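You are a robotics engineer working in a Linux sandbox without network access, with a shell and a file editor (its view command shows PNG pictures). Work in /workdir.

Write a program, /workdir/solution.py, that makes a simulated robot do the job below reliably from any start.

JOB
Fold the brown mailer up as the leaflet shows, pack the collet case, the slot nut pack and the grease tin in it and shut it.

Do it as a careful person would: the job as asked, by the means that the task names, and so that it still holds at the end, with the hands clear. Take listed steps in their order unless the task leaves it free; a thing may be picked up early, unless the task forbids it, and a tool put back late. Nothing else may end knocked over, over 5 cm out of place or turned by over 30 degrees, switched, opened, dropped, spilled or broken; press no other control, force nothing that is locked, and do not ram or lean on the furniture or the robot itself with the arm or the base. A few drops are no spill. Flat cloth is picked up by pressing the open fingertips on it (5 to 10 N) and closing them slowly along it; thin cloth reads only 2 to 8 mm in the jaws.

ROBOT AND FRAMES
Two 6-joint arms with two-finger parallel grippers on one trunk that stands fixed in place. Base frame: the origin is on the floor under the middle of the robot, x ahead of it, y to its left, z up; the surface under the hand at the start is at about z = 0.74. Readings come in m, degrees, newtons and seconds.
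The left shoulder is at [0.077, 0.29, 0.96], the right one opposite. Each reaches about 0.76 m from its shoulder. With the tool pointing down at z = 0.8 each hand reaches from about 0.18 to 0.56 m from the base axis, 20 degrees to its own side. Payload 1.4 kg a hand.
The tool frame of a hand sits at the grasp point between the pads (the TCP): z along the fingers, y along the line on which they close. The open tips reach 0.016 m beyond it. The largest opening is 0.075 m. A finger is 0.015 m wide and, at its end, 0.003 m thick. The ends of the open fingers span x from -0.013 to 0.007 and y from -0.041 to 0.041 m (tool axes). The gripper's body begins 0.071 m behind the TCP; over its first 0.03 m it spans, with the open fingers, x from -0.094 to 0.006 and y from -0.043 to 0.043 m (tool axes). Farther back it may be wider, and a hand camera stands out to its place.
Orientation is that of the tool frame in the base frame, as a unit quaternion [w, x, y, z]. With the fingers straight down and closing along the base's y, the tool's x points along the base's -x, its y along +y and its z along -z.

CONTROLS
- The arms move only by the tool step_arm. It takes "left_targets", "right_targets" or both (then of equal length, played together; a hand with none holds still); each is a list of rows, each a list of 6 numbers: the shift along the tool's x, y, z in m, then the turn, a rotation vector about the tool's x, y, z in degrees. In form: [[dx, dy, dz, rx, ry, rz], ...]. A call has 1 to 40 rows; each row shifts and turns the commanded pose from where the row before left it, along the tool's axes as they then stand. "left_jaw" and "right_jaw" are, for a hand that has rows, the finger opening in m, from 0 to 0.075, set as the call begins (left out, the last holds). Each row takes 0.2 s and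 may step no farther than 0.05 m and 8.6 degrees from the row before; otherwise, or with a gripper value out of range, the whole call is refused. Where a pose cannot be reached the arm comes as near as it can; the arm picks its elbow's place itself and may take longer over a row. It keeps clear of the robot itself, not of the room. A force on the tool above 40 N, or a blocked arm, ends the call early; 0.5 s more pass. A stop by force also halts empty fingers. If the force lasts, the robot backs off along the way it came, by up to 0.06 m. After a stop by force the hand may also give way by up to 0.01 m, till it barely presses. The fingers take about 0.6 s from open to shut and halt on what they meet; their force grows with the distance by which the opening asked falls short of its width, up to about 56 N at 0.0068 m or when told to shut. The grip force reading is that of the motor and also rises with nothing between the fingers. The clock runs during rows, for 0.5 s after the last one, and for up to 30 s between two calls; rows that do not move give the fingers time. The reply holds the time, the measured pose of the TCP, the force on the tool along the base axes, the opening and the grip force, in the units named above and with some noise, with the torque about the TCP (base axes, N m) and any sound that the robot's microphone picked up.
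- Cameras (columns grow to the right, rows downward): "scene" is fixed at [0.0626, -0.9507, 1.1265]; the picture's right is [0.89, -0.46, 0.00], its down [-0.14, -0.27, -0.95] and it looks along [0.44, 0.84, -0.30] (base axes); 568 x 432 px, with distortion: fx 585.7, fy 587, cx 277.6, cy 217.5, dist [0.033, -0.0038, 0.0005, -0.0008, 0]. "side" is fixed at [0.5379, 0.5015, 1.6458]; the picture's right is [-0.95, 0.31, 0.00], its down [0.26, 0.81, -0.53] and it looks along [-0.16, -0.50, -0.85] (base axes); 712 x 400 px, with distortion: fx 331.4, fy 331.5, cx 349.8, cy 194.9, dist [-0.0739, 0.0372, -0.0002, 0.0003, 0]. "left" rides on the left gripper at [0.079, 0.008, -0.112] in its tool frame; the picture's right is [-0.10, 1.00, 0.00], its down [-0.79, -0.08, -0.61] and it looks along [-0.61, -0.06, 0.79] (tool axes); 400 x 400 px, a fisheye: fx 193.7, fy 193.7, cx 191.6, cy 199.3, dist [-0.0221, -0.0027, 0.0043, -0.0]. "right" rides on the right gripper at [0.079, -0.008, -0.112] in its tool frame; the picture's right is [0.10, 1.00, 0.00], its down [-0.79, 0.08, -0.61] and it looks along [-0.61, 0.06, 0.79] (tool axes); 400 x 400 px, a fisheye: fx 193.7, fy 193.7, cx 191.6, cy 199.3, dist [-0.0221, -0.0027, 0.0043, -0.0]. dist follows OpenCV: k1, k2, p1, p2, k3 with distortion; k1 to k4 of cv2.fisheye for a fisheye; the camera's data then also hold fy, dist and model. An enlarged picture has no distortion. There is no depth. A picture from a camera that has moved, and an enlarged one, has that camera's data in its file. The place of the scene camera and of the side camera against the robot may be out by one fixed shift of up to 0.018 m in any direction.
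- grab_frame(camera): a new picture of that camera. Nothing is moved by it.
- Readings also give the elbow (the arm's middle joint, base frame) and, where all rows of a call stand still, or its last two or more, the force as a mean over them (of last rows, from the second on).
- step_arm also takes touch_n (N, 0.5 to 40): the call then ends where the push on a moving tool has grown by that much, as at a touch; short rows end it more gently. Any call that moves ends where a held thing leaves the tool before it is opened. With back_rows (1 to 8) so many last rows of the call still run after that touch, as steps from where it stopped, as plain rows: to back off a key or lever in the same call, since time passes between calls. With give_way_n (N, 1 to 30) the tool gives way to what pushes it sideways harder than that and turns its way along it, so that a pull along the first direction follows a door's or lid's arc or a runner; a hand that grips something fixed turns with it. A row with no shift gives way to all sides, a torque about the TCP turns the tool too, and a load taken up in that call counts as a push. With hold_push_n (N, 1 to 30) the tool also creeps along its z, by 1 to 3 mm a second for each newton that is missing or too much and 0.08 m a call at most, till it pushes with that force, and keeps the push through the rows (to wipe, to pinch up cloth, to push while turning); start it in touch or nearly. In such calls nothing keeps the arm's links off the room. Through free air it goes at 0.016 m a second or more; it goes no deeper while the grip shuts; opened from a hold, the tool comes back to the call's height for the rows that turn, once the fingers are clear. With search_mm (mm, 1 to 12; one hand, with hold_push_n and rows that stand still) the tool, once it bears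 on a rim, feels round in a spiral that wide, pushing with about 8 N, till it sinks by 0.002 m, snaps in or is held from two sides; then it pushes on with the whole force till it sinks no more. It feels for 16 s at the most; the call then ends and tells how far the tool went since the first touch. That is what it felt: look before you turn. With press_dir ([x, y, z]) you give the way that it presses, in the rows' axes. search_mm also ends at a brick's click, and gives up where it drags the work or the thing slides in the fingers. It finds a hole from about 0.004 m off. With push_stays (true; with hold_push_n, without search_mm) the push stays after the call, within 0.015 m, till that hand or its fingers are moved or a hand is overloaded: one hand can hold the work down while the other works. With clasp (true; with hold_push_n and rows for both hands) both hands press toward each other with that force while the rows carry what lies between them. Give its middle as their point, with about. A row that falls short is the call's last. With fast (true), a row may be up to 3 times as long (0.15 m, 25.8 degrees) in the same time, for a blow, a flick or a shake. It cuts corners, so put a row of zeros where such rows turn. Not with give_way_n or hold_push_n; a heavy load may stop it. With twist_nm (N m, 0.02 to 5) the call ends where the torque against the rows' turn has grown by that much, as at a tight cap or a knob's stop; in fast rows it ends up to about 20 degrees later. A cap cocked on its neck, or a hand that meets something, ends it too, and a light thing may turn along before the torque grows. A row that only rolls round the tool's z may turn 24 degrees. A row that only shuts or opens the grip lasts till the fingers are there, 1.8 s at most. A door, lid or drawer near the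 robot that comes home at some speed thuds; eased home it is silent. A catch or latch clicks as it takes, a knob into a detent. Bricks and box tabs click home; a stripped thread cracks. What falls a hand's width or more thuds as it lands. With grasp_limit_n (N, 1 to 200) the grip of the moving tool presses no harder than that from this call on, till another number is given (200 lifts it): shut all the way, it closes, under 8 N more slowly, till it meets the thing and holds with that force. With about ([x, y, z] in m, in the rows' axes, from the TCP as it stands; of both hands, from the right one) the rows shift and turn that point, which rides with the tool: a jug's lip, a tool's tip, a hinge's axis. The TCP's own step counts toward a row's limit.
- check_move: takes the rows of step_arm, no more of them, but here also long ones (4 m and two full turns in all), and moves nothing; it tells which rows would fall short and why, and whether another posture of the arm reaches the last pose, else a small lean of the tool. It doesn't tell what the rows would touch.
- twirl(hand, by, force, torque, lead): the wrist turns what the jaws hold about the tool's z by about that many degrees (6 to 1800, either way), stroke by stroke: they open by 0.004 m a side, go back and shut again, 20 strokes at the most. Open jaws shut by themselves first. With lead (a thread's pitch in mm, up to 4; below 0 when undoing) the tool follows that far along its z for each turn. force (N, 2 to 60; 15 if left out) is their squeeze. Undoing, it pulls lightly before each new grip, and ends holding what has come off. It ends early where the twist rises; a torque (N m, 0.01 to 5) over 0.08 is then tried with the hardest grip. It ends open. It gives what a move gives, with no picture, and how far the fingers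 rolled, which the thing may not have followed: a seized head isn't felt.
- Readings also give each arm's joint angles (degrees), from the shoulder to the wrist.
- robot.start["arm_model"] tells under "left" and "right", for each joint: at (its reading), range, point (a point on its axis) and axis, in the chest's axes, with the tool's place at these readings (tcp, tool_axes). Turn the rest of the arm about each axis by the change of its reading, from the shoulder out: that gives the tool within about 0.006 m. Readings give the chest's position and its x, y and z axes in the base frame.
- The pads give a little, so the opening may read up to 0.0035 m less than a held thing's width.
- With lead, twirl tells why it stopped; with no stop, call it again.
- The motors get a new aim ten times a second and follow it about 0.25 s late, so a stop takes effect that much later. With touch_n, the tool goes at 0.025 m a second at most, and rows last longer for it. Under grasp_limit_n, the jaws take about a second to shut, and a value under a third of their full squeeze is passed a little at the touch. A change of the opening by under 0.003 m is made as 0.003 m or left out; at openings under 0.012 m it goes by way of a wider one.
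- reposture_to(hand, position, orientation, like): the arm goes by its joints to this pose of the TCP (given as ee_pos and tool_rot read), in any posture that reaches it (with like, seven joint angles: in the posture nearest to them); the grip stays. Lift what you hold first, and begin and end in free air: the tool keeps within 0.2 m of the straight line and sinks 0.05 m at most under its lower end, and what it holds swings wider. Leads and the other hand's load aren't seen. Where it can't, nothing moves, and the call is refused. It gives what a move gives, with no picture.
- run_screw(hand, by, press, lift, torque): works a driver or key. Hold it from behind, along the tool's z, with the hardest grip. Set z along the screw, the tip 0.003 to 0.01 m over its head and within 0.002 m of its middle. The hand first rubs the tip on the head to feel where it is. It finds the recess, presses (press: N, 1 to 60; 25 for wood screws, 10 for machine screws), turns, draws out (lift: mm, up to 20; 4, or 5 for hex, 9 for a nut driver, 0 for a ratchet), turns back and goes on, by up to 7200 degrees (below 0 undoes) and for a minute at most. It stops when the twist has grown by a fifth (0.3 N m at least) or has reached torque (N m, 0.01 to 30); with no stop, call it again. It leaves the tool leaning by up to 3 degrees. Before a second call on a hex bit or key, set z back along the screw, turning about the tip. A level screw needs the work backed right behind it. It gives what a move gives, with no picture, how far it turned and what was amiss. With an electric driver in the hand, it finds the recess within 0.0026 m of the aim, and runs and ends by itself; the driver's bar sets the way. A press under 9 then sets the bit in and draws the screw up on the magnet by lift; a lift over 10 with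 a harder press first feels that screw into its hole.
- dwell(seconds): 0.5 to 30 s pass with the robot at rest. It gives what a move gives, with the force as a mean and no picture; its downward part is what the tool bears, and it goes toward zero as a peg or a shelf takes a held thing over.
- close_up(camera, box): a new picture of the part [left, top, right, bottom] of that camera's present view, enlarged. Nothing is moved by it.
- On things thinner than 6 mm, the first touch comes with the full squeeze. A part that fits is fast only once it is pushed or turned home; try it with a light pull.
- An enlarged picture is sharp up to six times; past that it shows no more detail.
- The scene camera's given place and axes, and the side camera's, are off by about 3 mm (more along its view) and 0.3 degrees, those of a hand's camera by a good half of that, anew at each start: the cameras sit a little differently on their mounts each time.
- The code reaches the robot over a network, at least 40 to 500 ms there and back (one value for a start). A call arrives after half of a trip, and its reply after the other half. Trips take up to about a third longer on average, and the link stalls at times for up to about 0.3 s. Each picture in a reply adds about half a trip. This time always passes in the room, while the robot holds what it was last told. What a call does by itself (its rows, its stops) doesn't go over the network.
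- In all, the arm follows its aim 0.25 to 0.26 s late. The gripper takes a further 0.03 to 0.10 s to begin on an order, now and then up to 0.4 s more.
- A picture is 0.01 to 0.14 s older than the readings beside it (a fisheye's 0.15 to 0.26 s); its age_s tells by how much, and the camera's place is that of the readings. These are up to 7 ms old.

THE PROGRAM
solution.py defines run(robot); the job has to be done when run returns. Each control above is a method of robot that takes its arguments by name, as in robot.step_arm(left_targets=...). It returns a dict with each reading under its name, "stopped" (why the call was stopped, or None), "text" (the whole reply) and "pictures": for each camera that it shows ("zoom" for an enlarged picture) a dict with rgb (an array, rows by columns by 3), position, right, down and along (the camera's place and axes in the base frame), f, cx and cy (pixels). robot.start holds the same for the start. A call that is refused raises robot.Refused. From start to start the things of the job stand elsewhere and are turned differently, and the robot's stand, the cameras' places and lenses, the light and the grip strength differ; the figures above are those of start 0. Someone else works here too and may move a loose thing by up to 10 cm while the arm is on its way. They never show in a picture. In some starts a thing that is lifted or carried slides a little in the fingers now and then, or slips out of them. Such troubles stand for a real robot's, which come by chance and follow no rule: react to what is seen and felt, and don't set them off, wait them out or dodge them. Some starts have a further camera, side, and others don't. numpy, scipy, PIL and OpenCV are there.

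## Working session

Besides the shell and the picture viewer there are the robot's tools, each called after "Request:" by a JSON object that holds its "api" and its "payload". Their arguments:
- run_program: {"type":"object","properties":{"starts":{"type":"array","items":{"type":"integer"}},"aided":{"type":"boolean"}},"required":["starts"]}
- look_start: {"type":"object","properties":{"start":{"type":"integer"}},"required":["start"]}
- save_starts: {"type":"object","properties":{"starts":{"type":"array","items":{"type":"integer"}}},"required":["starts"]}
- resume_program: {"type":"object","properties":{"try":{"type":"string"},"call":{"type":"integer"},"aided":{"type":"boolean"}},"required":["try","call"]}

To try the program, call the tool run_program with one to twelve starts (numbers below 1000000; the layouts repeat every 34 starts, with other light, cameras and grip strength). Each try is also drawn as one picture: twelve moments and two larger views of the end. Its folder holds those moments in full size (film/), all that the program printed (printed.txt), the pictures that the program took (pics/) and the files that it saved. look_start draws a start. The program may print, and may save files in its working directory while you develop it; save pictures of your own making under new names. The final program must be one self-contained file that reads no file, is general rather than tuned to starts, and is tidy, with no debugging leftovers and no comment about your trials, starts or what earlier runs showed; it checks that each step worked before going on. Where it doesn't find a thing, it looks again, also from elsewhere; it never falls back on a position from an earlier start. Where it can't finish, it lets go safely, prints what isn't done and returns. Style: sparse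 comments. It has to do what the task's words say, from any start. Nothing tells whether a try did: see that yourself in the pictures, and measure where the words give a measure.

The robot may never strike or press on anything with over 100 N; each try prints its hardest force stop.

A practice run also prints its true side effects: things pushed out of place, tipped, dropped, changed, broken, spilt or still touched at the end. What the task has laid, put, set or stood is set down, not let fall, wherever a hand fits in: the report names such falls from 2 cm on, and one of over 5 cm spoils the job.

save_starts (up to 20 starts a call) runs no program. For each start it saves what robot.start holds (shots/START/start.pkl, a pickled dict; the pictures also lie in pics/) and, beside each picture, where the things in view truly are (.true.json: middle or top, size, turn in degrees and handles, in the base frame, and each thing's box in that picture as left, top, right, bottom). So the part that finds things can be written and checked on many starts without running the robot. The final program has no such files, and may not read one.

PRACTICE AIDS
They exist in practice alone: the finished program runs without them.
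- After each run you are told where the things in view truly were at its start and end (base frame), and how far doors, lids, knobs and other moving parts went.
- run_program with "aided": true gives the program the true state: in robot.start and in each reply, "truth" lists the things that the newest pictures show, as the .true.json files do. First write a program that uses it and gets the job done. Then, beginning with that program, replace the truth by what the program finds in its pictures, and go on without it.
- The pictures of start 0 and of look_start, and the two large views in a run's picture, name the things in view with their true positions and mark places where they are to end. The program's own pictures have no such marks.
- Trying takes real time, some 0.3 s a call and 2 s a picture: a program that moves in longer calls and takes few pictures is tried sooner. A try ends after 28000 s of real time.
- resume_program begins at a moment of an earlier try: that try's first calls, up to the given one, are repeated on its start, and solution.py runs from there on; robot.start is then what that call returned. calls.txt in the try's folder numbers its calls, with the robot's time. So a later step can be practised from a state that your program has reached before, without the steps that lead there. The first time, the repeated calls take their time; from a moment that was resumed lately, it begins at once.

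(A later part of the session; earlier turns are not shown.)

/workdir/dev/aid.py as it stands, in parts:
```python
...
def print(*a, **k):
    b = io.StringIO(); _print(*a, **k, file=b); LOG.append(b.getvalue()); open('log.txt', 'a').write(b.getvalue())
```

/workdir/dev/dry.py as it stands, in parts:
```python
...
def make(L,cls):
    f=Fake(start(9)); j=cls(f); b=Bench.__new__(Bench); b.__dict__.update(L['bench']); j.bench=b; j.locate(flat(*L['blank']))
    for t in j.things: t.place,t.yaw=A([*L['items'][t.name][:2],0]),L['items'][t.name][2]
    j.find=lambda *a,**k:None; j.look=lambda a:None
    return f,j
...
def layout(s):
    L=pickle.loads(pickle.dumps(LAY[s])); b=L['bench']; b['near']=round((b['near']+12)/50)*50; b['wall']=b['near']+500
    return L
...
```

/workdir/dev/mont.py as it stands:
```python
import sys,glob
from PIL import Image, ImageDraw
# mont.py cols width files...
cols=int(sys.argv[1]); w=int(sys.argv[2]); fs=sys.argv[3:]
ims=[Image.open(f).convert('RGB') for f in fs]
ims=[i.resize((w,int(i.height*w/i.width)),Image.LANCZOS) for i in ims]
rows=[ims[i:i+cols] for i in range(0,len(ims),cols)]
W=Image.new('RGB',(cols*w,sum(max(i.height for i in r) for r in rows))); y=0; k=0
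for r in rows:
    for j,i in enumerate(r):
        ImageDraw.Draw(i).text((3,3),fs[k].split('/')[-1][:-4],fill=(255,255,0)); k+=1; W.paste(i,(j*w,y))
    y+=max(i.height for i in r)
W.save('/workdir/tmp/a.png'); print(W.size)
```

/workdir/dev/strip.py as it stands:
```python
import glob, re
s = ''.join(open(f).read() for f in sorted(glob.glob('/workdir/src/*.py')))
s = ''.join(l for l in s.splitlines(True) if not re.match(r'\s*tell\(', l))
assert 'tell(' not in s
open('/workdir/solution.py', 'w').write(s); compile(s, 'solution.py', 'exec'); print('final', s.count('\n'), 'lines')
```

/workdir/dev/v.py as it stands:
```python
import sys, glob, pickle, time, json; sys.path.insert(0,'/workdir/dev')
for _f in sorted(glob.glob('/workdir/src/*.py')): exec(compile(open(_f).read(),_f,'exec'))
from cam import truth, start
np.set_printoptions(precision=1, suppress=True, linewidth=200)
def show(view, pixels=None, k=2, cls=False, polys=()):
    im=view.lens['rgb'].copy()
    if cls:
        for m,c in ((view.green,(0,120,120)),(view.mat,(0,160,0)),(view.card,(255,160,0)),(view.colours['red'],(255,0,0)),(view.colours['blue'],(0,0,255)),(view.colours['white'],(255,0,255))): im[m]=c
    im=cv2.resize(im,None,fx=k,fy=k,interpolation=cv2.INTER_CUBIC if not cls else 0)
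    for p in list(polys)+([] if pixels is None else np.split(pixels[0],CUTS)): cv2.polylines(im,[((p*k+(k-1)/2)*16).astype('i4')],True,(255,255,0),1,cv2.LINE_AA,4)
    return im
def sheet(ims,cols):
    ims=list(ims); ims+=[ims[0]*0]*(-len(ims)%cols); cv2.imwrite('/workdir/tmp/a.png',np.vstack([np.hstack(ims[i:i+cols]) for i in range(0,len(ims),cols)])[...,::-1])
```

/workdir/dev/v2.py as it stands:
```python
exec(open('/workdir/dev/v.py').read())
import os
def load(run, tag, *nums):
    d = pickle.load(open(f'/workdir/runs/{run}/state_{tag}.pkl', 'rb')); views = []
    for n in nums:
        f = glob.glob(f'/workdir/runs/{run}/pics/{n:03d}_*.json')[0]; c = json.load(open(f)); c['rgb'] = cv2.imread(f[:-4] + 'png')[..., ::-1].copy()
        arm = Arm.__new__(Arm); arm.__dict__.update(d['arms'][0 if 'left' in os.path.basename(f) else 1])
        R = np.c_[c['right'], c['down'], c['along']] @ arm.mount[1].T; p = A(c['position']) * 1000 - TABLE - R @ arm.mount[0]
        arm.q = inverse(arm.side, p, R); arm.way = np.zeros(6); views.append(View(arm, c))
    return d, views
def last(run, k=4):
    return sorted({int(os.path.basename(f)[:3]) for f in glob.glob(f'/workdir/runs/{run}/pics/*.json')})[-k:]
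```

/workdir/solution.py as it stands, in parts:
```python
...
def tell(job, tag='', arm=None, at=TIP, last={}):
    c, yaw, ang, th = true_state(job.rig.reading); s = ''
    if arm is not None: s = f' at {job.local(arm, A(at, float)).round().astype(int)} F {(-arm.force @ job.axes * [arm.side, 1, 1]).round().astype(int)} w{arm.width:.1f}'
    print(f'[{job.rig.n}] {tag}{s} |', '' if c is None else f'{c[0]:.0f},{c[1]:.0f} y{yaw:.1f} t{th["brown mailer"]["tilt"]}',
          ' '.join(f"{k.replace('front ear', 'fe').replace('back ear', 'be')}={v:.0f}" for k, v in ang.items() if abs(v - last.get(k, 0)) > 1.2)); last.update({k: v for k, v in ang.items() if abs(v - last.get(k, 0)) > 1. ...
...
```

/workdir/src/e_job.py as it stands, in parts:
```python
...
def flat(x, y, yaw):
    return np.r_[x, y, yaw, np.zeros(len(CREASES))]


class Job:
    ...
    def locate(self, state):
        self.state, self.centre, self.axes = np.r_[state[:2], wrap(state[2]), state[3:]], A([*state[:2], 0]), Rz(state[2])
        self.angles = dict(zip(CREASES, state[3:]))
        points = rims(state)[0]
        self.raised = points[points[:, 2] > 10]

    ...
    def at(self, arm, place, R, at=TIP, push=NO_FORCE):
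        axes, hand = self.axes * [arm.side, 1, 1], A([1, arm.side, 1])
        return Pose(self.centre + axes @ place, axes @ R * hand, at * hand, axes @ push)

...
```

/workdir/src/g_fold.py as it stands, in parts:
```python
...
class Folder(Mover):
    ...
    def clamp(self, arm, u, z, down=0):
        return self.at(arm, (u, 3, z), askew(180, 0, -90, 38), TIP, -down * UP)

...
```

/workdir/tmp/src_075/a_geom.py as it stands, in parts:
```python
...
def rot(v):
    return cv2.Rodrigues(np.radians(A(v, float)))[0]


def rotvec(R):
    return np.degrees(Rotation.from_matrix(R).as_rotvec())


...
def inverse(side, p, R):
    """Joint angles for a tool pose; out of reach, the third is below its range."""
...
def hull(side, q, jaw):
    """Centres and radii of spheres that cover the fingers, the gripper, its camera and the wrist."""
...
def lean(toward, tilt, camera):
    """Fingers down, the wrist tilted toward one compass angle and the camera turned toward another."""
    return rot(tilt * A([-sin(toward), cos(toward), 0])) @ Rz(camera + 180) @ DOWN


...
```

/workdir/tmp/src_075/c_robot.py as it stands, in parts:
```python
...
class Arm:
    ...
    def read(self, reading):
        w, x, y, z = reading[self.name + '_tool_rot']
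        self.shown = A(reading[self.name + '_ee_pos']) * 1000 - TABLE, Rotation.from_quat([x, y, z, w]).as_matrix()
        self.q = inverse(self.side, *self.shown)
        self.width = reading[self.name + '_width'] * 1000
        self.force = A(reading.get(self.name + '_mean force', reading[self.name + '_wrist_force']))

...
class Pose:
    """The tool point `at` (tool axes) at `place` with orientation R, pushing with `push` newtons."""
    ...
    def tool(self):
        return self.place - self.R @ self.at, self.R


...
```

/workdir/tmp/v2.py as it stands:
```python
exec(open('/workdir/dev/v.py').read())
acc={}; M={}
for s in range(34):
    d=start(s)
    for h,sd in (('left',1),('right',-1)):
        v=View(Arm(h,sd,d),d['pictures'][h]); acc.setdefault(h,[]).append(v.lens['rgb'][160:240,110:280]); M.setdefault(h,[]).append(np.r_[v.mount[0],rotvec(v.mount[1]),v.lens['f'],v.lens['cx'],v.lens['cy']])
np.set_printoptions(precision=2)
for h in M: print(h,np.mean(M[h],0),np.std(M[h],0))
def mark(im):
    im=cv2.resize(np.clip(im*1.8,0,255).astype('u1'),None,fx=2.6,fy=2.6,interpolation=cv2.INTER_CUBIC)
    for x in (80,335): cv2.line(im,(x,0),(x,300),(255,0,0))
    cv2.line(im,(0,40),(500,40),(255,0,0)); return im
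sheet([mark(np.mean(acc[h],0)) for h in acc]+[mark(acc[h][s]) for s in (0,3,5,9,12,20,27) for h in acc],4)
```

```bash
cd /workdir
cat > dev/q.sh <<'EOF'
#!/bin/bash
# q.sh RUN_startN AFTER_PATTERN LINES
awk "/$2/{f=1} f" /workdir/runs/$1/log.txt | sed 's/ t0 */ /; s/  */ /g; s/\[ /[/g; s/(the readings.*//' | grep -v "${4:-^xxx}" | cut -c1-${W:-135} | head -${3:-30}
EOF
chmod +x dev/q.sh; for s in 36 41; do echo "## $s"; dev/q.sh 076_start$s 'saved e' 17 'let go\|prised\|under'; done; echo "## 37"; dev/q.sh 076_start37 'wall held' 17 'let go\|prised\|under'
```

```text
## 36
== saved e at call 173 t=404
[178] hold -24 3 11 at [-26 1 -1] F [0 0 -11] w0.0 | 383,74 y-85.2 
[191] scooped | 383,74 y-85.4 outerR=20
[198] (90, 38, 17, 12, 38, 50, 3, 28, 0) at [-65 -5 81] F [2 0 -2] w49.9 | 383,74 y-85.5 back=77 feR=94 beR=93 outerR=91 topR=39 innerR
[202] hooked at [-99 19 116] F [0 -1 0] w74.9 | 382,75 y-85.1 back=88 lid=2 wingL=5 feR=90 beR=90 topR=42 innerR=13
[206] (90, 88, 58, 0, 36, 56, 3, 42, 1) at [-66 -5 22] F [1 1 -2] w55.9 | 381,75 y-84.5 topR=76 innerR=75
[208] shut at [-91 -1 20] F [-1 0 1] w8.9 | 381,74 y-83.8 back=86 topR=69 innerR=111
[210] slid 6.6 at [-90 -3 15] F [-1 0 -10] w9.4 | 381,75 y-83.3 topR=70 innerR=110
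rolling a side wall in: the right hand is not where it was sent
[224] fit 0.564 | 346,-50 y2.6 back=71 lid=-13 tuck=-1 feR=84 beR=79 outerR=51 topR=40 innerR=68
[224] seen [336.9 -54.5 2. ] err [-9.1 -4.5 -0.6] front=82/85 back=71/64 lid=-13/-3 topR=40/53 innerR=68/38
 [225] text: left hand short: row 11 (row 11: the arm would meet the robot's body; short by 0.004 m and 1.0 degrees)
rolling a side wall in: a pose is out of reach
 [226] text: left hand short: row 1 (row 1: the arm would meet the robot's body; short by 0.016 m and 4.0 degrees)
 [227] text: left hand short: row 1 (row 1: the arm would meet the robot's body; short by 0.022 m and 8.0 degrees)
[233] seen [276.1 -89.4 -4.2] err [-9.9 -2.4 -1.1] back=81/89 lid=12/-1 tuck=1/-2 outerR=48/45 topR=40/65 innerR=68/39
 [234] text: left hand short: row 11 (row 11: the arm would meet the robot's body; short by 0.007 m and 1.0 degrees)
## 41
== saved e at call 228 t=481
[233] hold -24 3 11 at [-25 0 -1] F [0 -1 -10] w0.0 | 393,128 y-87.6 
[247] scooped | 392,128 y-88.0 outerR=19
[254] (90, 38, 17, 12, 38, 50, 3, 28, 0) at [-60 -1 82] F [2 1 -3] w49.7 | 392,128 y-87.7 front=81 feR=91 beR=91 outerR=91 topR=39 inne
[258] hooked at [-100 13 112] F [0 -1 0] w75.1 | 392,129 y-87.6 back=91 wingL=8 beR=90 topR=41
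[262] (90, 88, 58, 0, 36, 56, 3, 42, 1) at [-65 -2 20] F [0 1 -2] w55.9 | 391,130 y-86.9 front=83 wingL=6 feR=90 topR=76 innerR=75
[264] shut at [-91 1 17] F [-1 0 0] w8.9 | 393,128 y-87.2 wingL=9 topR=67 innerR=113
[266] slid 5.8 at [-93 -4 5] F [-1 -1 -7] w9.2 | 391,126 y-86.9 wingL=6 topR=72 innerR=108
rolling a side wall in: the right hand is not where it was sent
[280] fit 0.214 | 375,34 y2.5 t62 back=72 lid=-75 outerL=3 feR=84 beR=82 outerR=51 topR=40 innerR=67
[280] fit 0.204 | 375,34 y2.5 t62 
[280] fit 0.272 | 375,34 y2.5 t62 
[283] fit 0.215 | 375,34 y2.5 t62 
[283] fit 0.230 | 375,34 y2.5 t62 
[283] fit 0.186 | 375,34 y2.5 t62 
FAILED Trouble('the mailer does not look as it should') [('fold_sides', 1605), ('attempt', 917), ('g', 1840), ('inspect', 883)]
[283] | 375,34 y2.5 t62 
## 37
[309] wall held at [-89 2 12] F [0 0 -11] w8.7 | 394,20 y-85.5 
[319] scooped | 395,19 y-85.7 outerL=15
[326] (90, 38, 17, 12, 38, 50, 3, 28, 0) at [-59 -3 81] F [1 0 -3] w49.9 | 395,19 y-85.7 feL=90 beL=90 outerL=90 topL=41 innerL=19
[330] (90, 88, 58, 0, 36, 56, 3, 42, 1) at [-62 -1 20] F [0 1 -3] w56.1 | 395,19 y-85.7 outerL=88 topL=98 innerL=48
[332] shut at [-91 4 22] F [-1 -1 2] w8.7 | 395,19 y-85.7 t1 outerL=90 topL=73 innerL=107
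 [334] text: heard: click, click
[334] slid 1.8 at [-91 -7 4] F [-2 -2 -6] w9.6 | 395,19 y-85.7 topL=84 innerL=96
 [337] text: left hand short: row 1 (row 1: the arm can't take that pose from this posture; short by 0.0 m and 3.0 degrees)
rolling a side wall in: a pose is out of reach
[349] seen [397.4 21.4 -85. ] err [2.4 1.4 0.7] beL=90/79 topL=84/57 innerL=95/133
[355] wall held at [-91 1 12] F [0 0 -10] w8.7 | 395,19 y-85.7 front=89 back=89
[361] shut at [-89 5 21] F [-2 -1 3] w8.7 | 395,19 y-85.7 t1 
[363] slid 0.7 at [-90 -13 4] F [-1 -2 -6] w10.2 | 395,19 y-85.7 topL=86 innerL=94
[372] press (59, 0) at [-89 1 58] F [0 0 -1] w0.0 | 395,19 y-86.0 
[373] press (58, 5) at [-90 -2 54] F [1 0 -6] w0.0 | 395,19 y-86.0 
[374] press (57, 11) at [-91 -3 53] F [0 -1 -11] w0.0 | 395,19 y-86.0 
[375] press (57, 18) at [-91 -4 52] F [0 0 -18] w0.0 | 395,19 y-86.0 
```

```bash
cd /workdir && sed -n '209,224p' runs/076_start36/calls.txt | paste -s; sed -n '265,280p' runs/076_start41/calls.txt | paste -s; cat > tmp/e2.py <<'EOF'
exec(open('/workdir/dev/dry.py').read())
f,j=make(layout(9),Closer); j.locate(flat(382,75,-86))
for arm in j.arms:
    a=j.clamp(arm,-90,72); b=j.at(arm,(-90,2,72),lean(225,15,180))
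    for s in np.linspace(0,1,5):
        R=a.R@rot(rotvec(a.R.T@b.R)*s); q=inverse(arm.side,*Pose(a.place,R).tool()); c,r=hull(arm.side,q,0); l=(c-j.centre)@j.axes
        print(arm.name,q.round(),'max v',(l[:,1]+r)[:12].max().round())
    print(inverse(arm.side,*j.clamp(arm,-91,4).tool()).round())
EOF
python3 tmp/e2.py; for s in 56; do echo "## $s"; dev/q.sh 076_start$s 'wall held' 24 'prise touch'; done
```

```text
209 472.2 s step_arm	210 475.2 s step_arm	211 476.6 s step_arm	212 477.9 s step_arm	213 483.9 s step_arm	214 485.7 s step_arm	215 489.7 s step_arm	216 491.1 s step_arm	217 494.1 s step_arm	218 495.5 s step_arm	219 498.4 s step_arm	220 499.2 s reposture_to	221 500.0 s reposture_to	222 504.6 s step_arm	223 504.8 s grab_frame	224 504.9 s grab_frame
265 549.2 s step_arm	266 552.2 s step_arm	267 553.6 s step_arm	268 554.7 s step_arm	269 555.9 s step_arm	270 558.2 s step_arm	271 562.1 s step_arm	272 563.5 s step_arm	273 566.3 s step_arm	274 567.6 s step_arm	275 570.4 s step_arm	276 571.2 s reposture_to	277 572.0 s reposture_to	278 577.3 s step_arm	279 577.4 s grab_frame	280 577.5 s grab_frame
left [ 30.   8. 140.  -1. 110.  28.] max v 42.0
left [ 28.   9. 137.   1. 101.   6.] max v 57.0
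left [ 27.  11. 133.   8.  94. -16.] max v 62.0
left [ 27.  13. 128.  17.  89. -37.] max v 57.0
left [ 27.  17. 122.  27.  86. -58.] max v 43.0
[ 30.  23. 144. -20. 110.  28.]
right [ 48.  27. 113.  11. 115.  37.] max v 42.0
right [ 46.  27. 112.  11. 106.  14.] max v 57.0
right [ 45.  28. 108.  16.  98.  -7.] max v 62.0
right [ 44.  31. 102.  25.  92. -28.] max v 57.0
right [ 45.  35.  95.  36.  89. -49.] max v 43.0
[ 48.  37. 117.  -3. 115.  37.]
## 56
[290] wall held at [-92 2 13] F [0 1 -11] w8.6 | 387,108 y-88.8 
[294] prised 25 r51/54 at [-196 -1 22] F [6 0 0] w52.6 | 387,108 y-88.8 outerL=4 topL=10 innerL=9
[295] prised 57 r47/54 at [-176 -2 39] F [3 0 0] w51.8 | 387,108 y-88.8 outerL=10 topL=30 innerL=16
[296] let go | 387,108 y-88.8 lid=0 topL=10 innerL=2
[302] under at [-192 -1 3] F [1 -1 -1] w31.7 | 387,108 y-88.8 outerL=1
[303] scooped | 387,108 y-88.8 outerL=-0 topL=24
[310] (90, 38, 17, 12, 38, 50, 3, 28, 0) at [-67 -18 66] F [0 1 0] w50.0 | 387,108 y-88.8 topL=32
[314] (90, 88, 58, 0, 36, 56, 3, 42, 1) at [-72 -13 11] F [-1 1 -1] w56.2 | 387,108 y-88.8 
[316] shut at [-90 2 21] F [-1 -2 3] w2.9 | 386,108 y-88.4 t1 feL=88
rolling a side wall in: the side wall is not between the fingers
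[327] seen [382. 112.1 -87.9] err [-4. 5.1 0.3] topL=32/-1 innerL=2/32
[333] wall held at [-89 2 14] F [0 1 -12] w8.6 | 386,108 y-88.2 front=88 feL=86
[339] under at [-190 -3 4] F [0 -1 1] w31.7 | 386,108 y-88.4 topL=27
[340] scooped | 386,108 y-88.4 
[347] (90, 38, 17, 12, 38, 50, 3, 28, 0) at [-64 -18 69] F [-1 1 0] w50.0 | 386,108 y-88.4 topL=32
[351] (90, 88, 58, 0, 36, 56, 3, 42, 1) at [-73 -13 12] F [0 1 -1] w56.2 | 386,108 y-88.4 
[353] shut at [-90 2 21] F [-1 -2 3] w2.9 | 385,107 y-87.4 t1 feL=90
rolling a side wall in: the side wall is not between the fingers
[364] seen [380.9 113. -86.9] err [-4.1 5. 0.6] topL=32/-0 innerL=2/31
[370] wall held at [-90 2 14] F [0 1 -14] w8.6 | 385,108 y-87.5 feL=86
[376] under at [-181 -1 27] F [3 2 -8] w32.4 | 386,107 y-88.3 topL=64 innerL=12
[377] scooped | 386,107 y-87.9 topL=28 innerL=2
[384] (90, 38, 17, 12, 38, 50, 3, 28, 0) at [-65 -15 68] F [1 0 -1] w50.0 | 386,107 y-87.9 topL=32
[388] (90, 88, 58, 0, 36, 56, 3, 42, 1) at [-72 -12 14] F [0 1 1] w56.2 | 386,107 y-87.9 
```

```bash
cd /workdir && for s in 40 44 46 73 79 37 56; do echo "## $s"; W=120 dev/q.sh 076_start$s 'saved e' 300 | grep '(90, 88\|slid\|press\|stopp\|rolling' | sed 's/(90, 88, 58, 0, 36, 56, 3, 42, 1)/roll/; s/| [0-9]*,[0-9]* y[-0-9.]*//' | head -7; done
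```

```text
## 40
[210] roll at [-78 -11 12] F [1 1 -1] w56.0  
rolling a side wall in: the side wall is not between the fingers
[253] roll at [-64 -2 22] F [0 1 -3] w56.0  topR=76 innerR=73
[257] slid 7.1 at [-92 -4 8] F [-1 -1 -8] w9.2  wingL=7 beR=90 topR=72 innerR=108
[263] press (59, 0) at [-91 3 59] F [0 0 -1] w0.0  
[264] press (58, 5) at [-93 -1 55] F [0 -1 -4] w0.0  topR=74 innerR=105
[265] press (57, 11) at [-93 -1 53] F [0 0 -12] w0.0  topR=80 innerR=99
## 44
[248] roll at [-63 -2 20] F [0 1 -3] w56.0  topR=85 innerR=61
[252] slid 8.3 at [-92 -3 10] F [-1 1 -11] w9.3  front=87 topR=82 innerR=98
[291] roll at [-61 -4 22] F [0 1 -2] w56.0  outerL=88 topL=98 innerL=47
[295] slid 1.6 at [-89 -11 4] F [-3 -2 -4] w9.6  front=88 topL=83 innerL=98
## 46
[234] roll at [-62 -3 21] F [0 1 -2] w55.9  wingL=5 topR=87 innerR=60
[238] slid 1.8 at [-94 -10 3] F [0 0 -10] w9.6  front=88 wingL=4 topR=80 innerR=100
[278] roll at [-62 -2 22] F [0 1 -1] w56.2  outerL=88 topL=98 innerL=48
[282] slid 4.7 at [-89 -10 4] F [-1 -1 -8] w9.6  front=89 topL=84 innerL=97
## 73
[239] roll at [-65 -6 20] F [0 1 -1] w56.0  topR=85 innerR=65
[243] slid 2.6 at [-93 -9 4] F [-1 -1 -6] w9.6  front=88 lid=1 wingL=3 topR=81 innerR=99
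[283] roll at [-60 -1 22] F [0 1 -2] w56.2  outerL=88 topL=92 innerL=53
[287] slid 3.4 at [-89 -4 7] F [-3 -2 -6] w9.6  topL=82 innerL=98
 [288] stopped: stopped in row 4 (left hand): the held thing left the tool; the commanded pose is now the measured one
rolling a side wall in: the right hand is not where it was sent
## 79
[254] roll at [-64 -4 22] F [0 1 -2] w56.1  front=84 wingL=3 topR=91 innerR=
[258] slid 3.4 at [-92 -7 5] F [-1 -2 -5] w9.3  front=88 topR=82 innerR=99
[298] roll at [-63 -3 20] F [0 2 -2] w56.1  outerL=88 topL=98 innerL=49
 [302] stopped: stopped in row 12 (left hand): the force on the tool passed its limit at 40 N 
[302] slid 6.0 at [-88 -5 6] F [0 1 -12] w10.5  t1 topL=69
 [303] stopped: stopped in row 1 (left hand): the held thing left the tool; the commanded pose is now the measured one
rolling a side wall in: stopped in row 1 (left hand): the held thing left the tool; the commanded pose is now the measur
## 37
[289] roll at [-62 -4 21] F [-1 1 -1] w56.1  front=83 topR=83 innerR=65
[293] slid 2.6 at [-93 -8 4] F [0 0 -9] w9.6  front=88 back=88 wingL=3 topR=80 innerR=100
[330] roll at [-62 -1 20] F [0 1 -3] w56.1  outerL=88 topL=98 innerL=48
[334] slid 1.8 at [-91 -7 4] F [-2 -2 -6] w9.6  topL=84 innerL=96
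rolling a side wall in: a pose is out of reach
[363] slid 0.7 at [-90 -13 4] F [-1 -2 -6] w10.2  topL=86 innerL=94
[372] press (59, 0) at [-89 1 58] F [0 0 -1] w0.0  
## 56
[270] roll at [-63 -2 22] F [1 1 -1] w55.8  front=84 topR=89 innerR=57
[274] slid 6.1 at [-91 -3 8] F [-1 -1 -7] w9.4  front=87 topR=81 innerR=99
[314] roll at [-72 -13 11] F [-1 1 -1] w56.2  
rolling a side wall in: the side wall is not between the fingers
[351] roll at [-73 -13 12] F [0 1 -1] w56.2  
rolling a side wall in: the side wall is not between the fingers
[388] roll at [-72 -12 14] F [0 1 1] w56.2  
```

```bash
cd /workdir && for s in 56 73 40 44 36; do echo "## $s"; W=140 dev/q.sh 076_start$s 'saved b' 300 | grep '\] ear\|erect' | sed 's/w0.0//; s/| [0-9]*,[0-9]* y[-0-9.]*//; s/ ear at//' | head -6 | paste -s | cut -c1-420; done; echo; dev/q.sh 076_start40 'saved e' 6 'let go'; echo "## 59"; dev/q.sh 076_start59 'saved b' 14; echo "## 47"; dev/q.sh 076_start47 'saved f' 16
```

```text
## 56
[197] [-63 26 14] F [0 3 0]   back=54 beL=119	[203] [-63 -34 15] F [0 -2 1]   front=77 feL=146	[217] [-63 33 22] F [1 1 -1]   back=71 beR=137	[222] [-63 -33 16] F [1 0 -1]   feR=144	[231] erect  front=84 back=89	[232] erect  front=82 back=79
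## 73
[161] [-64 32 19] F [0 1 -1]   beL=135	[167] [-62 -33 16] F [0 -3 1]   front=78 feL=145	[182] [-63 26 16] F [2 2 0]   back=56 beR=124	[187] [-65 -34 17] F [0 -1 0]   feR=142	[196] erect  front=80 back=62	[197] erect  
## 40
[138] [-64 32 20] F [1 1 -1]   back=73 beL=138	[143] [-62 -35 14] F [1 -2 0]   front=78 feL=144	[158] [-63 33 22] F [0 1 -2]   beR=138	[163] [-65 -32 16] F [0 -1 0]   feR=140	[172] erect  front=84 back=88 wingL=7	[173] erect  front=82 back=80
## 44
[177] [-64 33 20] F [1 1 -1]   back=73 beL=137	[183] [-62 -33 16] F [0 -1 1]   front=78 feL=142	[197] [-63 33 19] F [1 2 -1]   beR=144	[203] [-64 -31 16] F [1 -2 1]   feR=140	[212] erect  front=84 back=90 wingL=5	[213] erect  front=82 back=80
## 36
[133] [-65 33 21] F [1 0 0]   back=72 beL=135	[139] [-63 -35 16] F [1 -2 1]   front=75 feL=145	[154] [-66 32 23] F [2 2 -2]   beR=134	[159] [-65 -33 19] F [0 -1 -1]   front=76 feR=140	[168] erect  front=82 back=91 wingL=4	[169] erect  back=80

== saved e at call 177 t=405
[182] hold -24 3 11 at [-25 0 -2] F [0 -1 -10] w0.0 | 381,10 y-91.5 
[186] prised 21 r51/54 at [-197 -1 19] F [6 0 0] w52.5 | 381,10 y-91.6 outerR=4 topR=7 innerR=7
[187] prised 67 r43/54 at [-167 0 40] F [3 0 2] w51.7 | 382,11 y-90.7 wingR=3 outerR=1 topR=0 innerR=-1
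[194] under at [-188 -1 7] F [1 -1 0] w31.9 | 382,11 y-90.7 
[195] scooped | 382,11 y-90.7 
## 59
== saved b at call 127 t=276
[131] span 4 z -1.7 -1.4 | 374,22 y-90.2 back=76 wingR=-0
[132] span -7 z -1.3 -0.1 | 379,44 y-89.0 t2 front=80 back=78
[135] drag [[-204, 0], [204, 0]] (3, 3) [375.6 24.4 -89.5] -> [374. 97.3 -90. ] | 376,92 y-90.7 front=82 back=75
 [136] text: the left forearm leant on something, up to 16 N
 [137] text: the left forearm leant on something, up to 12 N
 [138] text: the left forearm leant on something, up to 12 N
 [139] text: the left forearm leant on something, up to 11 N
 [140] text: the left forearm leant on something, up to 11 N
 [141] text: the left forearm leant on something, up to 11 N
[141] hold -24 3 11 at [-29 -2 -2] F [1 -1 -11] w0.0 | 376,92 y-90.7 
 [142] text: the left forearm leant on something, up to 10 N
 [143] stopped: stopped in row 11 (left hand): the arm was blocked; the commanded pose is now the measured one
folding the ears in: stopped in row 11 (left hand): the arm was blocked; the commanded pose is now the measured one
## 47
== saved f at call 146 t=276
[149] hold -45 162 12 at [-47 160 -1] F [2 2 -15] w0.0 | 393,27 y-94.3 wingR=1
[153] prised 101 r23/44 at [-77 166 23] F [0 -1 0] w74.9 | 393,27 y-94.3 
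[157] prised 106 r24/44 at [-75 164 23] F [0 3 0] w74.9 | 393,27 y-94.3 
[161] prised 98 r22/44 at [-79 165 21] F [0 0 1] w74.9 | 393,27 y-94.3 
raising the back wall: the finger slips off the edge
[171] seen [391.6 37.4 -92.3] err [-0.4 10.4 2.2] 
[174] hold -45 162 12 at [-48 159 -1] F [3 3 -15] w0.0 | 392,27 y-94.3 
[178] prised 96 r21/44 at [-80 167 21] F [0 0 0] w74.9 | 392,27 y-94.5 
[182] prised 104 r22/44 at [-76 166 22] F [0 0 1] w74.9 | 392,27 y-94.5 
[186] prised 104 r21/44 at [-77 165 21] F [1 0 1] w74.9 | 393,27 y-94.5 
raising the back wall: the finger slips off the edge
[196] seen [391.5 37.4 -92.2] err [-1.5 10.4 2.3] 
[199] hold -45 162 12 at [-47 159 -1] F [1 2 -13] w0.0 | 393,27 y-94.5 
[203] prised 102 r23/44 at [-77 166 22] F [0 -1 1] w74.9 | 393,27 y-94.5 
[207] prised 102 r20/44 at [-78 161 20] F [1 0 2] w74.9 | 393,27 y-94.5 
```

```bash
cd /workdir && ls runs/076_start59/film runs/076_start47/film | paste -s; python3 dev/mont.py 2 700 runs/076_start59/film/$(ls runs/076_start59/film | tail -1) runs/076_start59/film/$(ls runs/076_start59/film | tail -2 | head -1) runs/076_start47/film/$(ls runs/076_start47/film | sed -n 9p) runs/076_start47/pics/170_left.png
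```

```text
runs/076_start47/film:	00_0s.png	01_29s.png	02_48s.png	03_81s.png	04_106s.png	05_136s.png	06_163s.png	07_204s.png	08_260s.png	09_326s.png	10_383s.png	11_475s.png		runs/076_start59/film:	00_0s.png	01_19s.png	02_39s.png	03_66s.png	04_87s.png	05_108s.png	06_128s.png	07_156s.png	08_195s.png	09_246s.png	10_293s.png	11_329s.pngTraceback (most recent call last):
  File "/workdir/dev/mont.py", line 5, in <module>
    ims=[Image.open(f).convert('RGB') for f in fs]
         ~~~~~~~~~~^^^
    fp = builtins.open(filename, "rb")
FileNotFoundError: [Errno 2] No such file or directory: 'runs/076_start47/pics/170_left.png'
```

View /workdir/tmp/a.png

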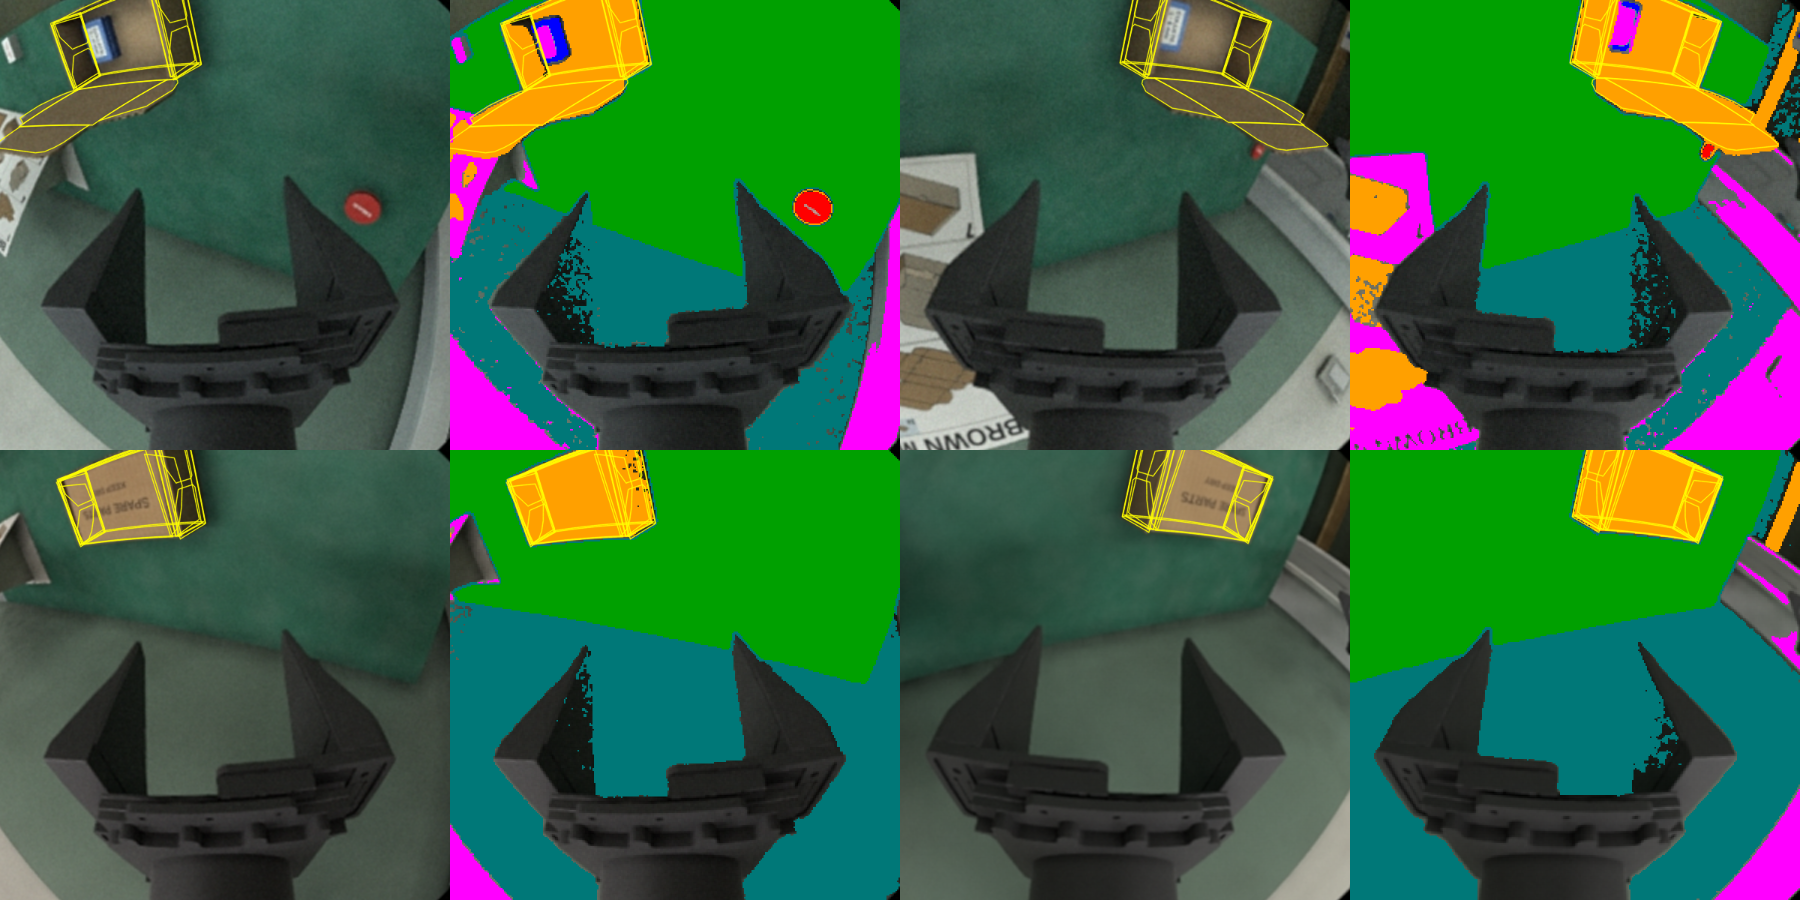

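```bash
cd /workdir; wc -l src/*; cat src/a_geom.py src/b_model.py
```

```text
  141 src/a_geom.py
   49 src/b_model.py
  215 src/c_robot.py
  316 src/d_vision.py
  198 src/e_job.py
  315 src/f_move.py
  373 src/g_fold.py
   39 src/h_pack.py
   89 src/i_close.py
   16 src/j_main.py
 1751 total
"""Fold the roll-end mailer, pack the three things in it and shut it.

Lengths are in mm and angles in degrees; world z is 0 on the table top.
"""
import re
from contextlib import suppress

import cv2
import numpy as np
from scipy.ndimage import map_coordinates
from scipy.optimize import least_squares
from scipy.spatial.transform import Rotation

A = np.array
TABLE = A([0, 0, 740.])
UP = A([0, 0, 1.])


class Trouble(Exception):
    """A move or a step has gone wrong."""


# ---------------------------------------------------------------- geometry
def sin(a):
    return np.sin(np.radians(a))


def cos(a):
    return np.cos(np.radians(a))


def unit(v):
    return A(v, float) / np.linalg.norm(v)


def wrap(a):
    return (a + 180) % 360 - 180


def rot(v):
    return cv2.Rodrigues(np.radians(A(v, float)))[0]


def rotvec(R):
    return np.degrees(Rotation.from_matrix(R).as_rotvec())


def Rx(a):
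    return rot([a, 0, 0])


def Ry(a):
    return rot([0, a, 0])


def Rz(a):
    return rot([0, 0, a])


def aim(z, x):
    """Tool orientation with the fingers along z and the camera toward x."""
    z = unit(z)
    x = unit(x - z * np.dot(x, z))
    return np.c_[x, np.cross(z, x), z]


# ---------------------------------------------------------------- arm kinematics
LEFT, RIGHT = 1, -1
DOWN = np.diag([-1., 1, -1])
FLANGE = A([[0, 0, 1.], [0, 1, 0], [-1, 0, 0]])
WRIST = A([44, 0, 166.5])
LOW = A([-148, -88, 2, -88, 2, -118.])
HIGH = A([173, 118, 175, 88, 178, 118.])
STIFFNESS = A([80, 80, 80, 10, 10, 10.]) * 1000 * np.pi / 180


def forward(side, q):
    """Tool place and orientation, and a point and the axis of each joint."""
    p = A([60, 300 * side, 220.])
    points, axes = [p], [-side * UP]
    R = Rz(-side * q[0])
    for link, bend in (((20, 0, 0), q[1]), ((0, 0, 264), q[2] - 90), ((245, 0, 60), q[3])):
        p = p + R @ link
        points.append(p)
        axes.append(R[:, 1])
        R = R @ Ry(bend)
    p = p + R[:, 0] * 74
    axes.append(side * R[:, 2])
    R = R @ Rz(side * (q[4] - 90))
    axes.append(-side * R[:, 0])
    R = R @ Rx(-side * q[5]) @ FLANGE
    return p + R @ WRIST, R, A(points + [p, p]), A(axes)


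def inverse(side, p, R):
    """Joint angles for a tool pose; out of reach, the third is below its range."""
    w = p - R @ WRIST - [60, 300 * side, 220]
    turn = np.degrees(np.arctan2(w[1], w[0]))
    M = Rz(-turn) @ R @ FLANGE.T
    pitch = np.arctan2(-M[2, 0], M[0, 0])
    r, z = np.hypot(w[0], w[1]) - 20 - 74 * np.cos(pitch), w[2] + 74 * np.sin(pitch)
    upper, lower = 264, np.hypot(245, 60)
    c = (r * r + z * z - upper ** 2 - lower ** 2) / (2 * upper * lower)
    elbow = np.arccos(np.clip(c, -1, 1))
    q2 = np.arctan2(r, z) - np.arctan2(lower * np.sin(elbow), upper + lower * np.cos(elbow))
    q3 = elbow + np.arctan2(60, 245)
    q = np.degrees([0, q2, q3, pitch - q2 - q3 + np.pi / 2, np.pi / 2 + side * np.arcsin(np.clip(M[1, 0], -1, 1)),
                    -side * np.arctan2(-M[1, 2], M[1, 1])])
    q[0] = -side * turn
    if c > 1:
        q[2] = -100 * (c - 1)
    return q


def leeway(q):
    """Degrees left to the nearest joint limit or to the stretched arm."""
    return min((q - LOW).min(), (HIGH - q).min(), q[2] - 24)


def hull(side, q, jaw):
    """Centres and radii of spheres that cover the fingers, the gripper, its camera and the wrist."""
    p, R, points, axes = forward(side, q)
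    half = A([(0, jaw / 2, 10, 8), (-18, jaw / 2 + 4, -8, 10), (-45, jaw / 2 + 5, -26, 12), (-82, 34, -62, 22), (-10, 32, -70, 18)])
    hand = np.vstack([half, half * (1, -1, 1, 1), (81, 8 * side, -122, 26), (-44, 0, -125, 36)])
    wrist = points[4], points[4] + side * axes[4] * 80, points[3], (2 * points[3] + points[2]) / 3
    return np.vstack([p + hand[:, :3] @ R.T, wrist]), np.r_[hand[:, 3], 42, 38, 48, 36]


def lean(toward, tilt, camera):
    """Fingers down, the wrist tilted toward one compass angle and the camera turned toward another."""
    return rot(tilt * A([-sin(toward), cos(toward), 0])) @ Rz(camera + 180) @ DOWN


def askew(outward, tilt, camera, dip):
    """Jaws along a compass direction and tilted that way, then dipped toward the camera."""
    return rot(dip * A([-sin(camera), cos(camera), 0])) @ lean(outward, tilt, camera)


def fingertip(R, way, jaw):
    """Lower corner of the pad of that finger which lies toward `way`."""
    return A([6, np.sign(R[:, 1] @ way) * jaw / 2, 16])


# ---------------------------------------------------------------- the mailer
# Its frame: u along the length, v toward the lid, z up. L is the end with u < 0.
def _mirror(outline):
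    return [(-u, v) for u, v in outline[::-1]]


def _both(outline):
    return outline + _mirror(outline)


def _panels():
    ear = [(90, 57), (136.5, 57), (140, 60.5), (140, 88.5), (115.5, 102.6), (90, 105)]
    wing = [(82, 108.5), (95, 111), (104, 118), (114, 131), (125.8, 154), (125.8, 189), (82, 204.5)]
    panels = {
        'base': (None, (0, 0), (0, 1), _both([(93.2, -54), (93.2, 54)])),
        'front': ('base', (0, -54), (0, -1), _both([(90, -106.6), (90, -54)])),
        'back': ('base', (0, 54), (0, 1), _both([(90, 54), (90, 107.1)])),
        'lid': ('back', (0, 107.1), (0, 1), _both([(82, 107.1), (82, 211.7)])),
        'tuck': ('lid', (0, 211.7), (0, 1), _both([(77.3, 211.7), (77.3, 240), (74, 248), (68, 254.5), (56, 257.3)]))}
    for end, s in (('L', -1), ('R', 1)):
        for name, parent, crease, outline in (
                ('front ear', 'front', 90, [(u, -v) for u, v in ear[::-1]]),
                ('back ear', 'back', 90, ear),
                ('wing', 'lid', 82, wing),
                ('outer', 'base', 93.2, [(93.2, -55.3), (146.3, -55.3), (146.3, 55.3), (93.2, 55.3)]),
                ('top', 'outer' + end, 146.3, [(146.3, -52), (153.1, -51.6), (153.1, 51.6), (146.3, 52)]),
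                ('inner', 'top' + end, 153.1, [(153.1, -51.6), (204.2, -48.3), (204.2, 48.3), (153.1, 51.6)])):
            panels[name + end] = parent, (crease * s, 0), (s, 0), outline if s > 0 else _mirror(outline)
    return panels


# name: parent, point on the crease, way from the crease to the free edge, outline
PANELS = _panels()
NAMES = list(PANELS)
CREASES = NAMES[1:]
HALF = 1.5


def panel_frames(angles):
    """Rotation and shift that take each panel's flat (u, v, 0) into the mailer's frame."""
    frames = {'base': (np.eye(3), UP * HALF)}
    for name in CREASES:
        parent, (u, v), (du, dv), _ = PANELS[name]
        R, t = frames[parent]
        turn, p = rot(A([dv, -du, 0]) * angles.get(name, 0.)), A([u, v, 0.])
        frames[name] = R @ turn, t + R @ (p - turn @ p)
    return frames
```

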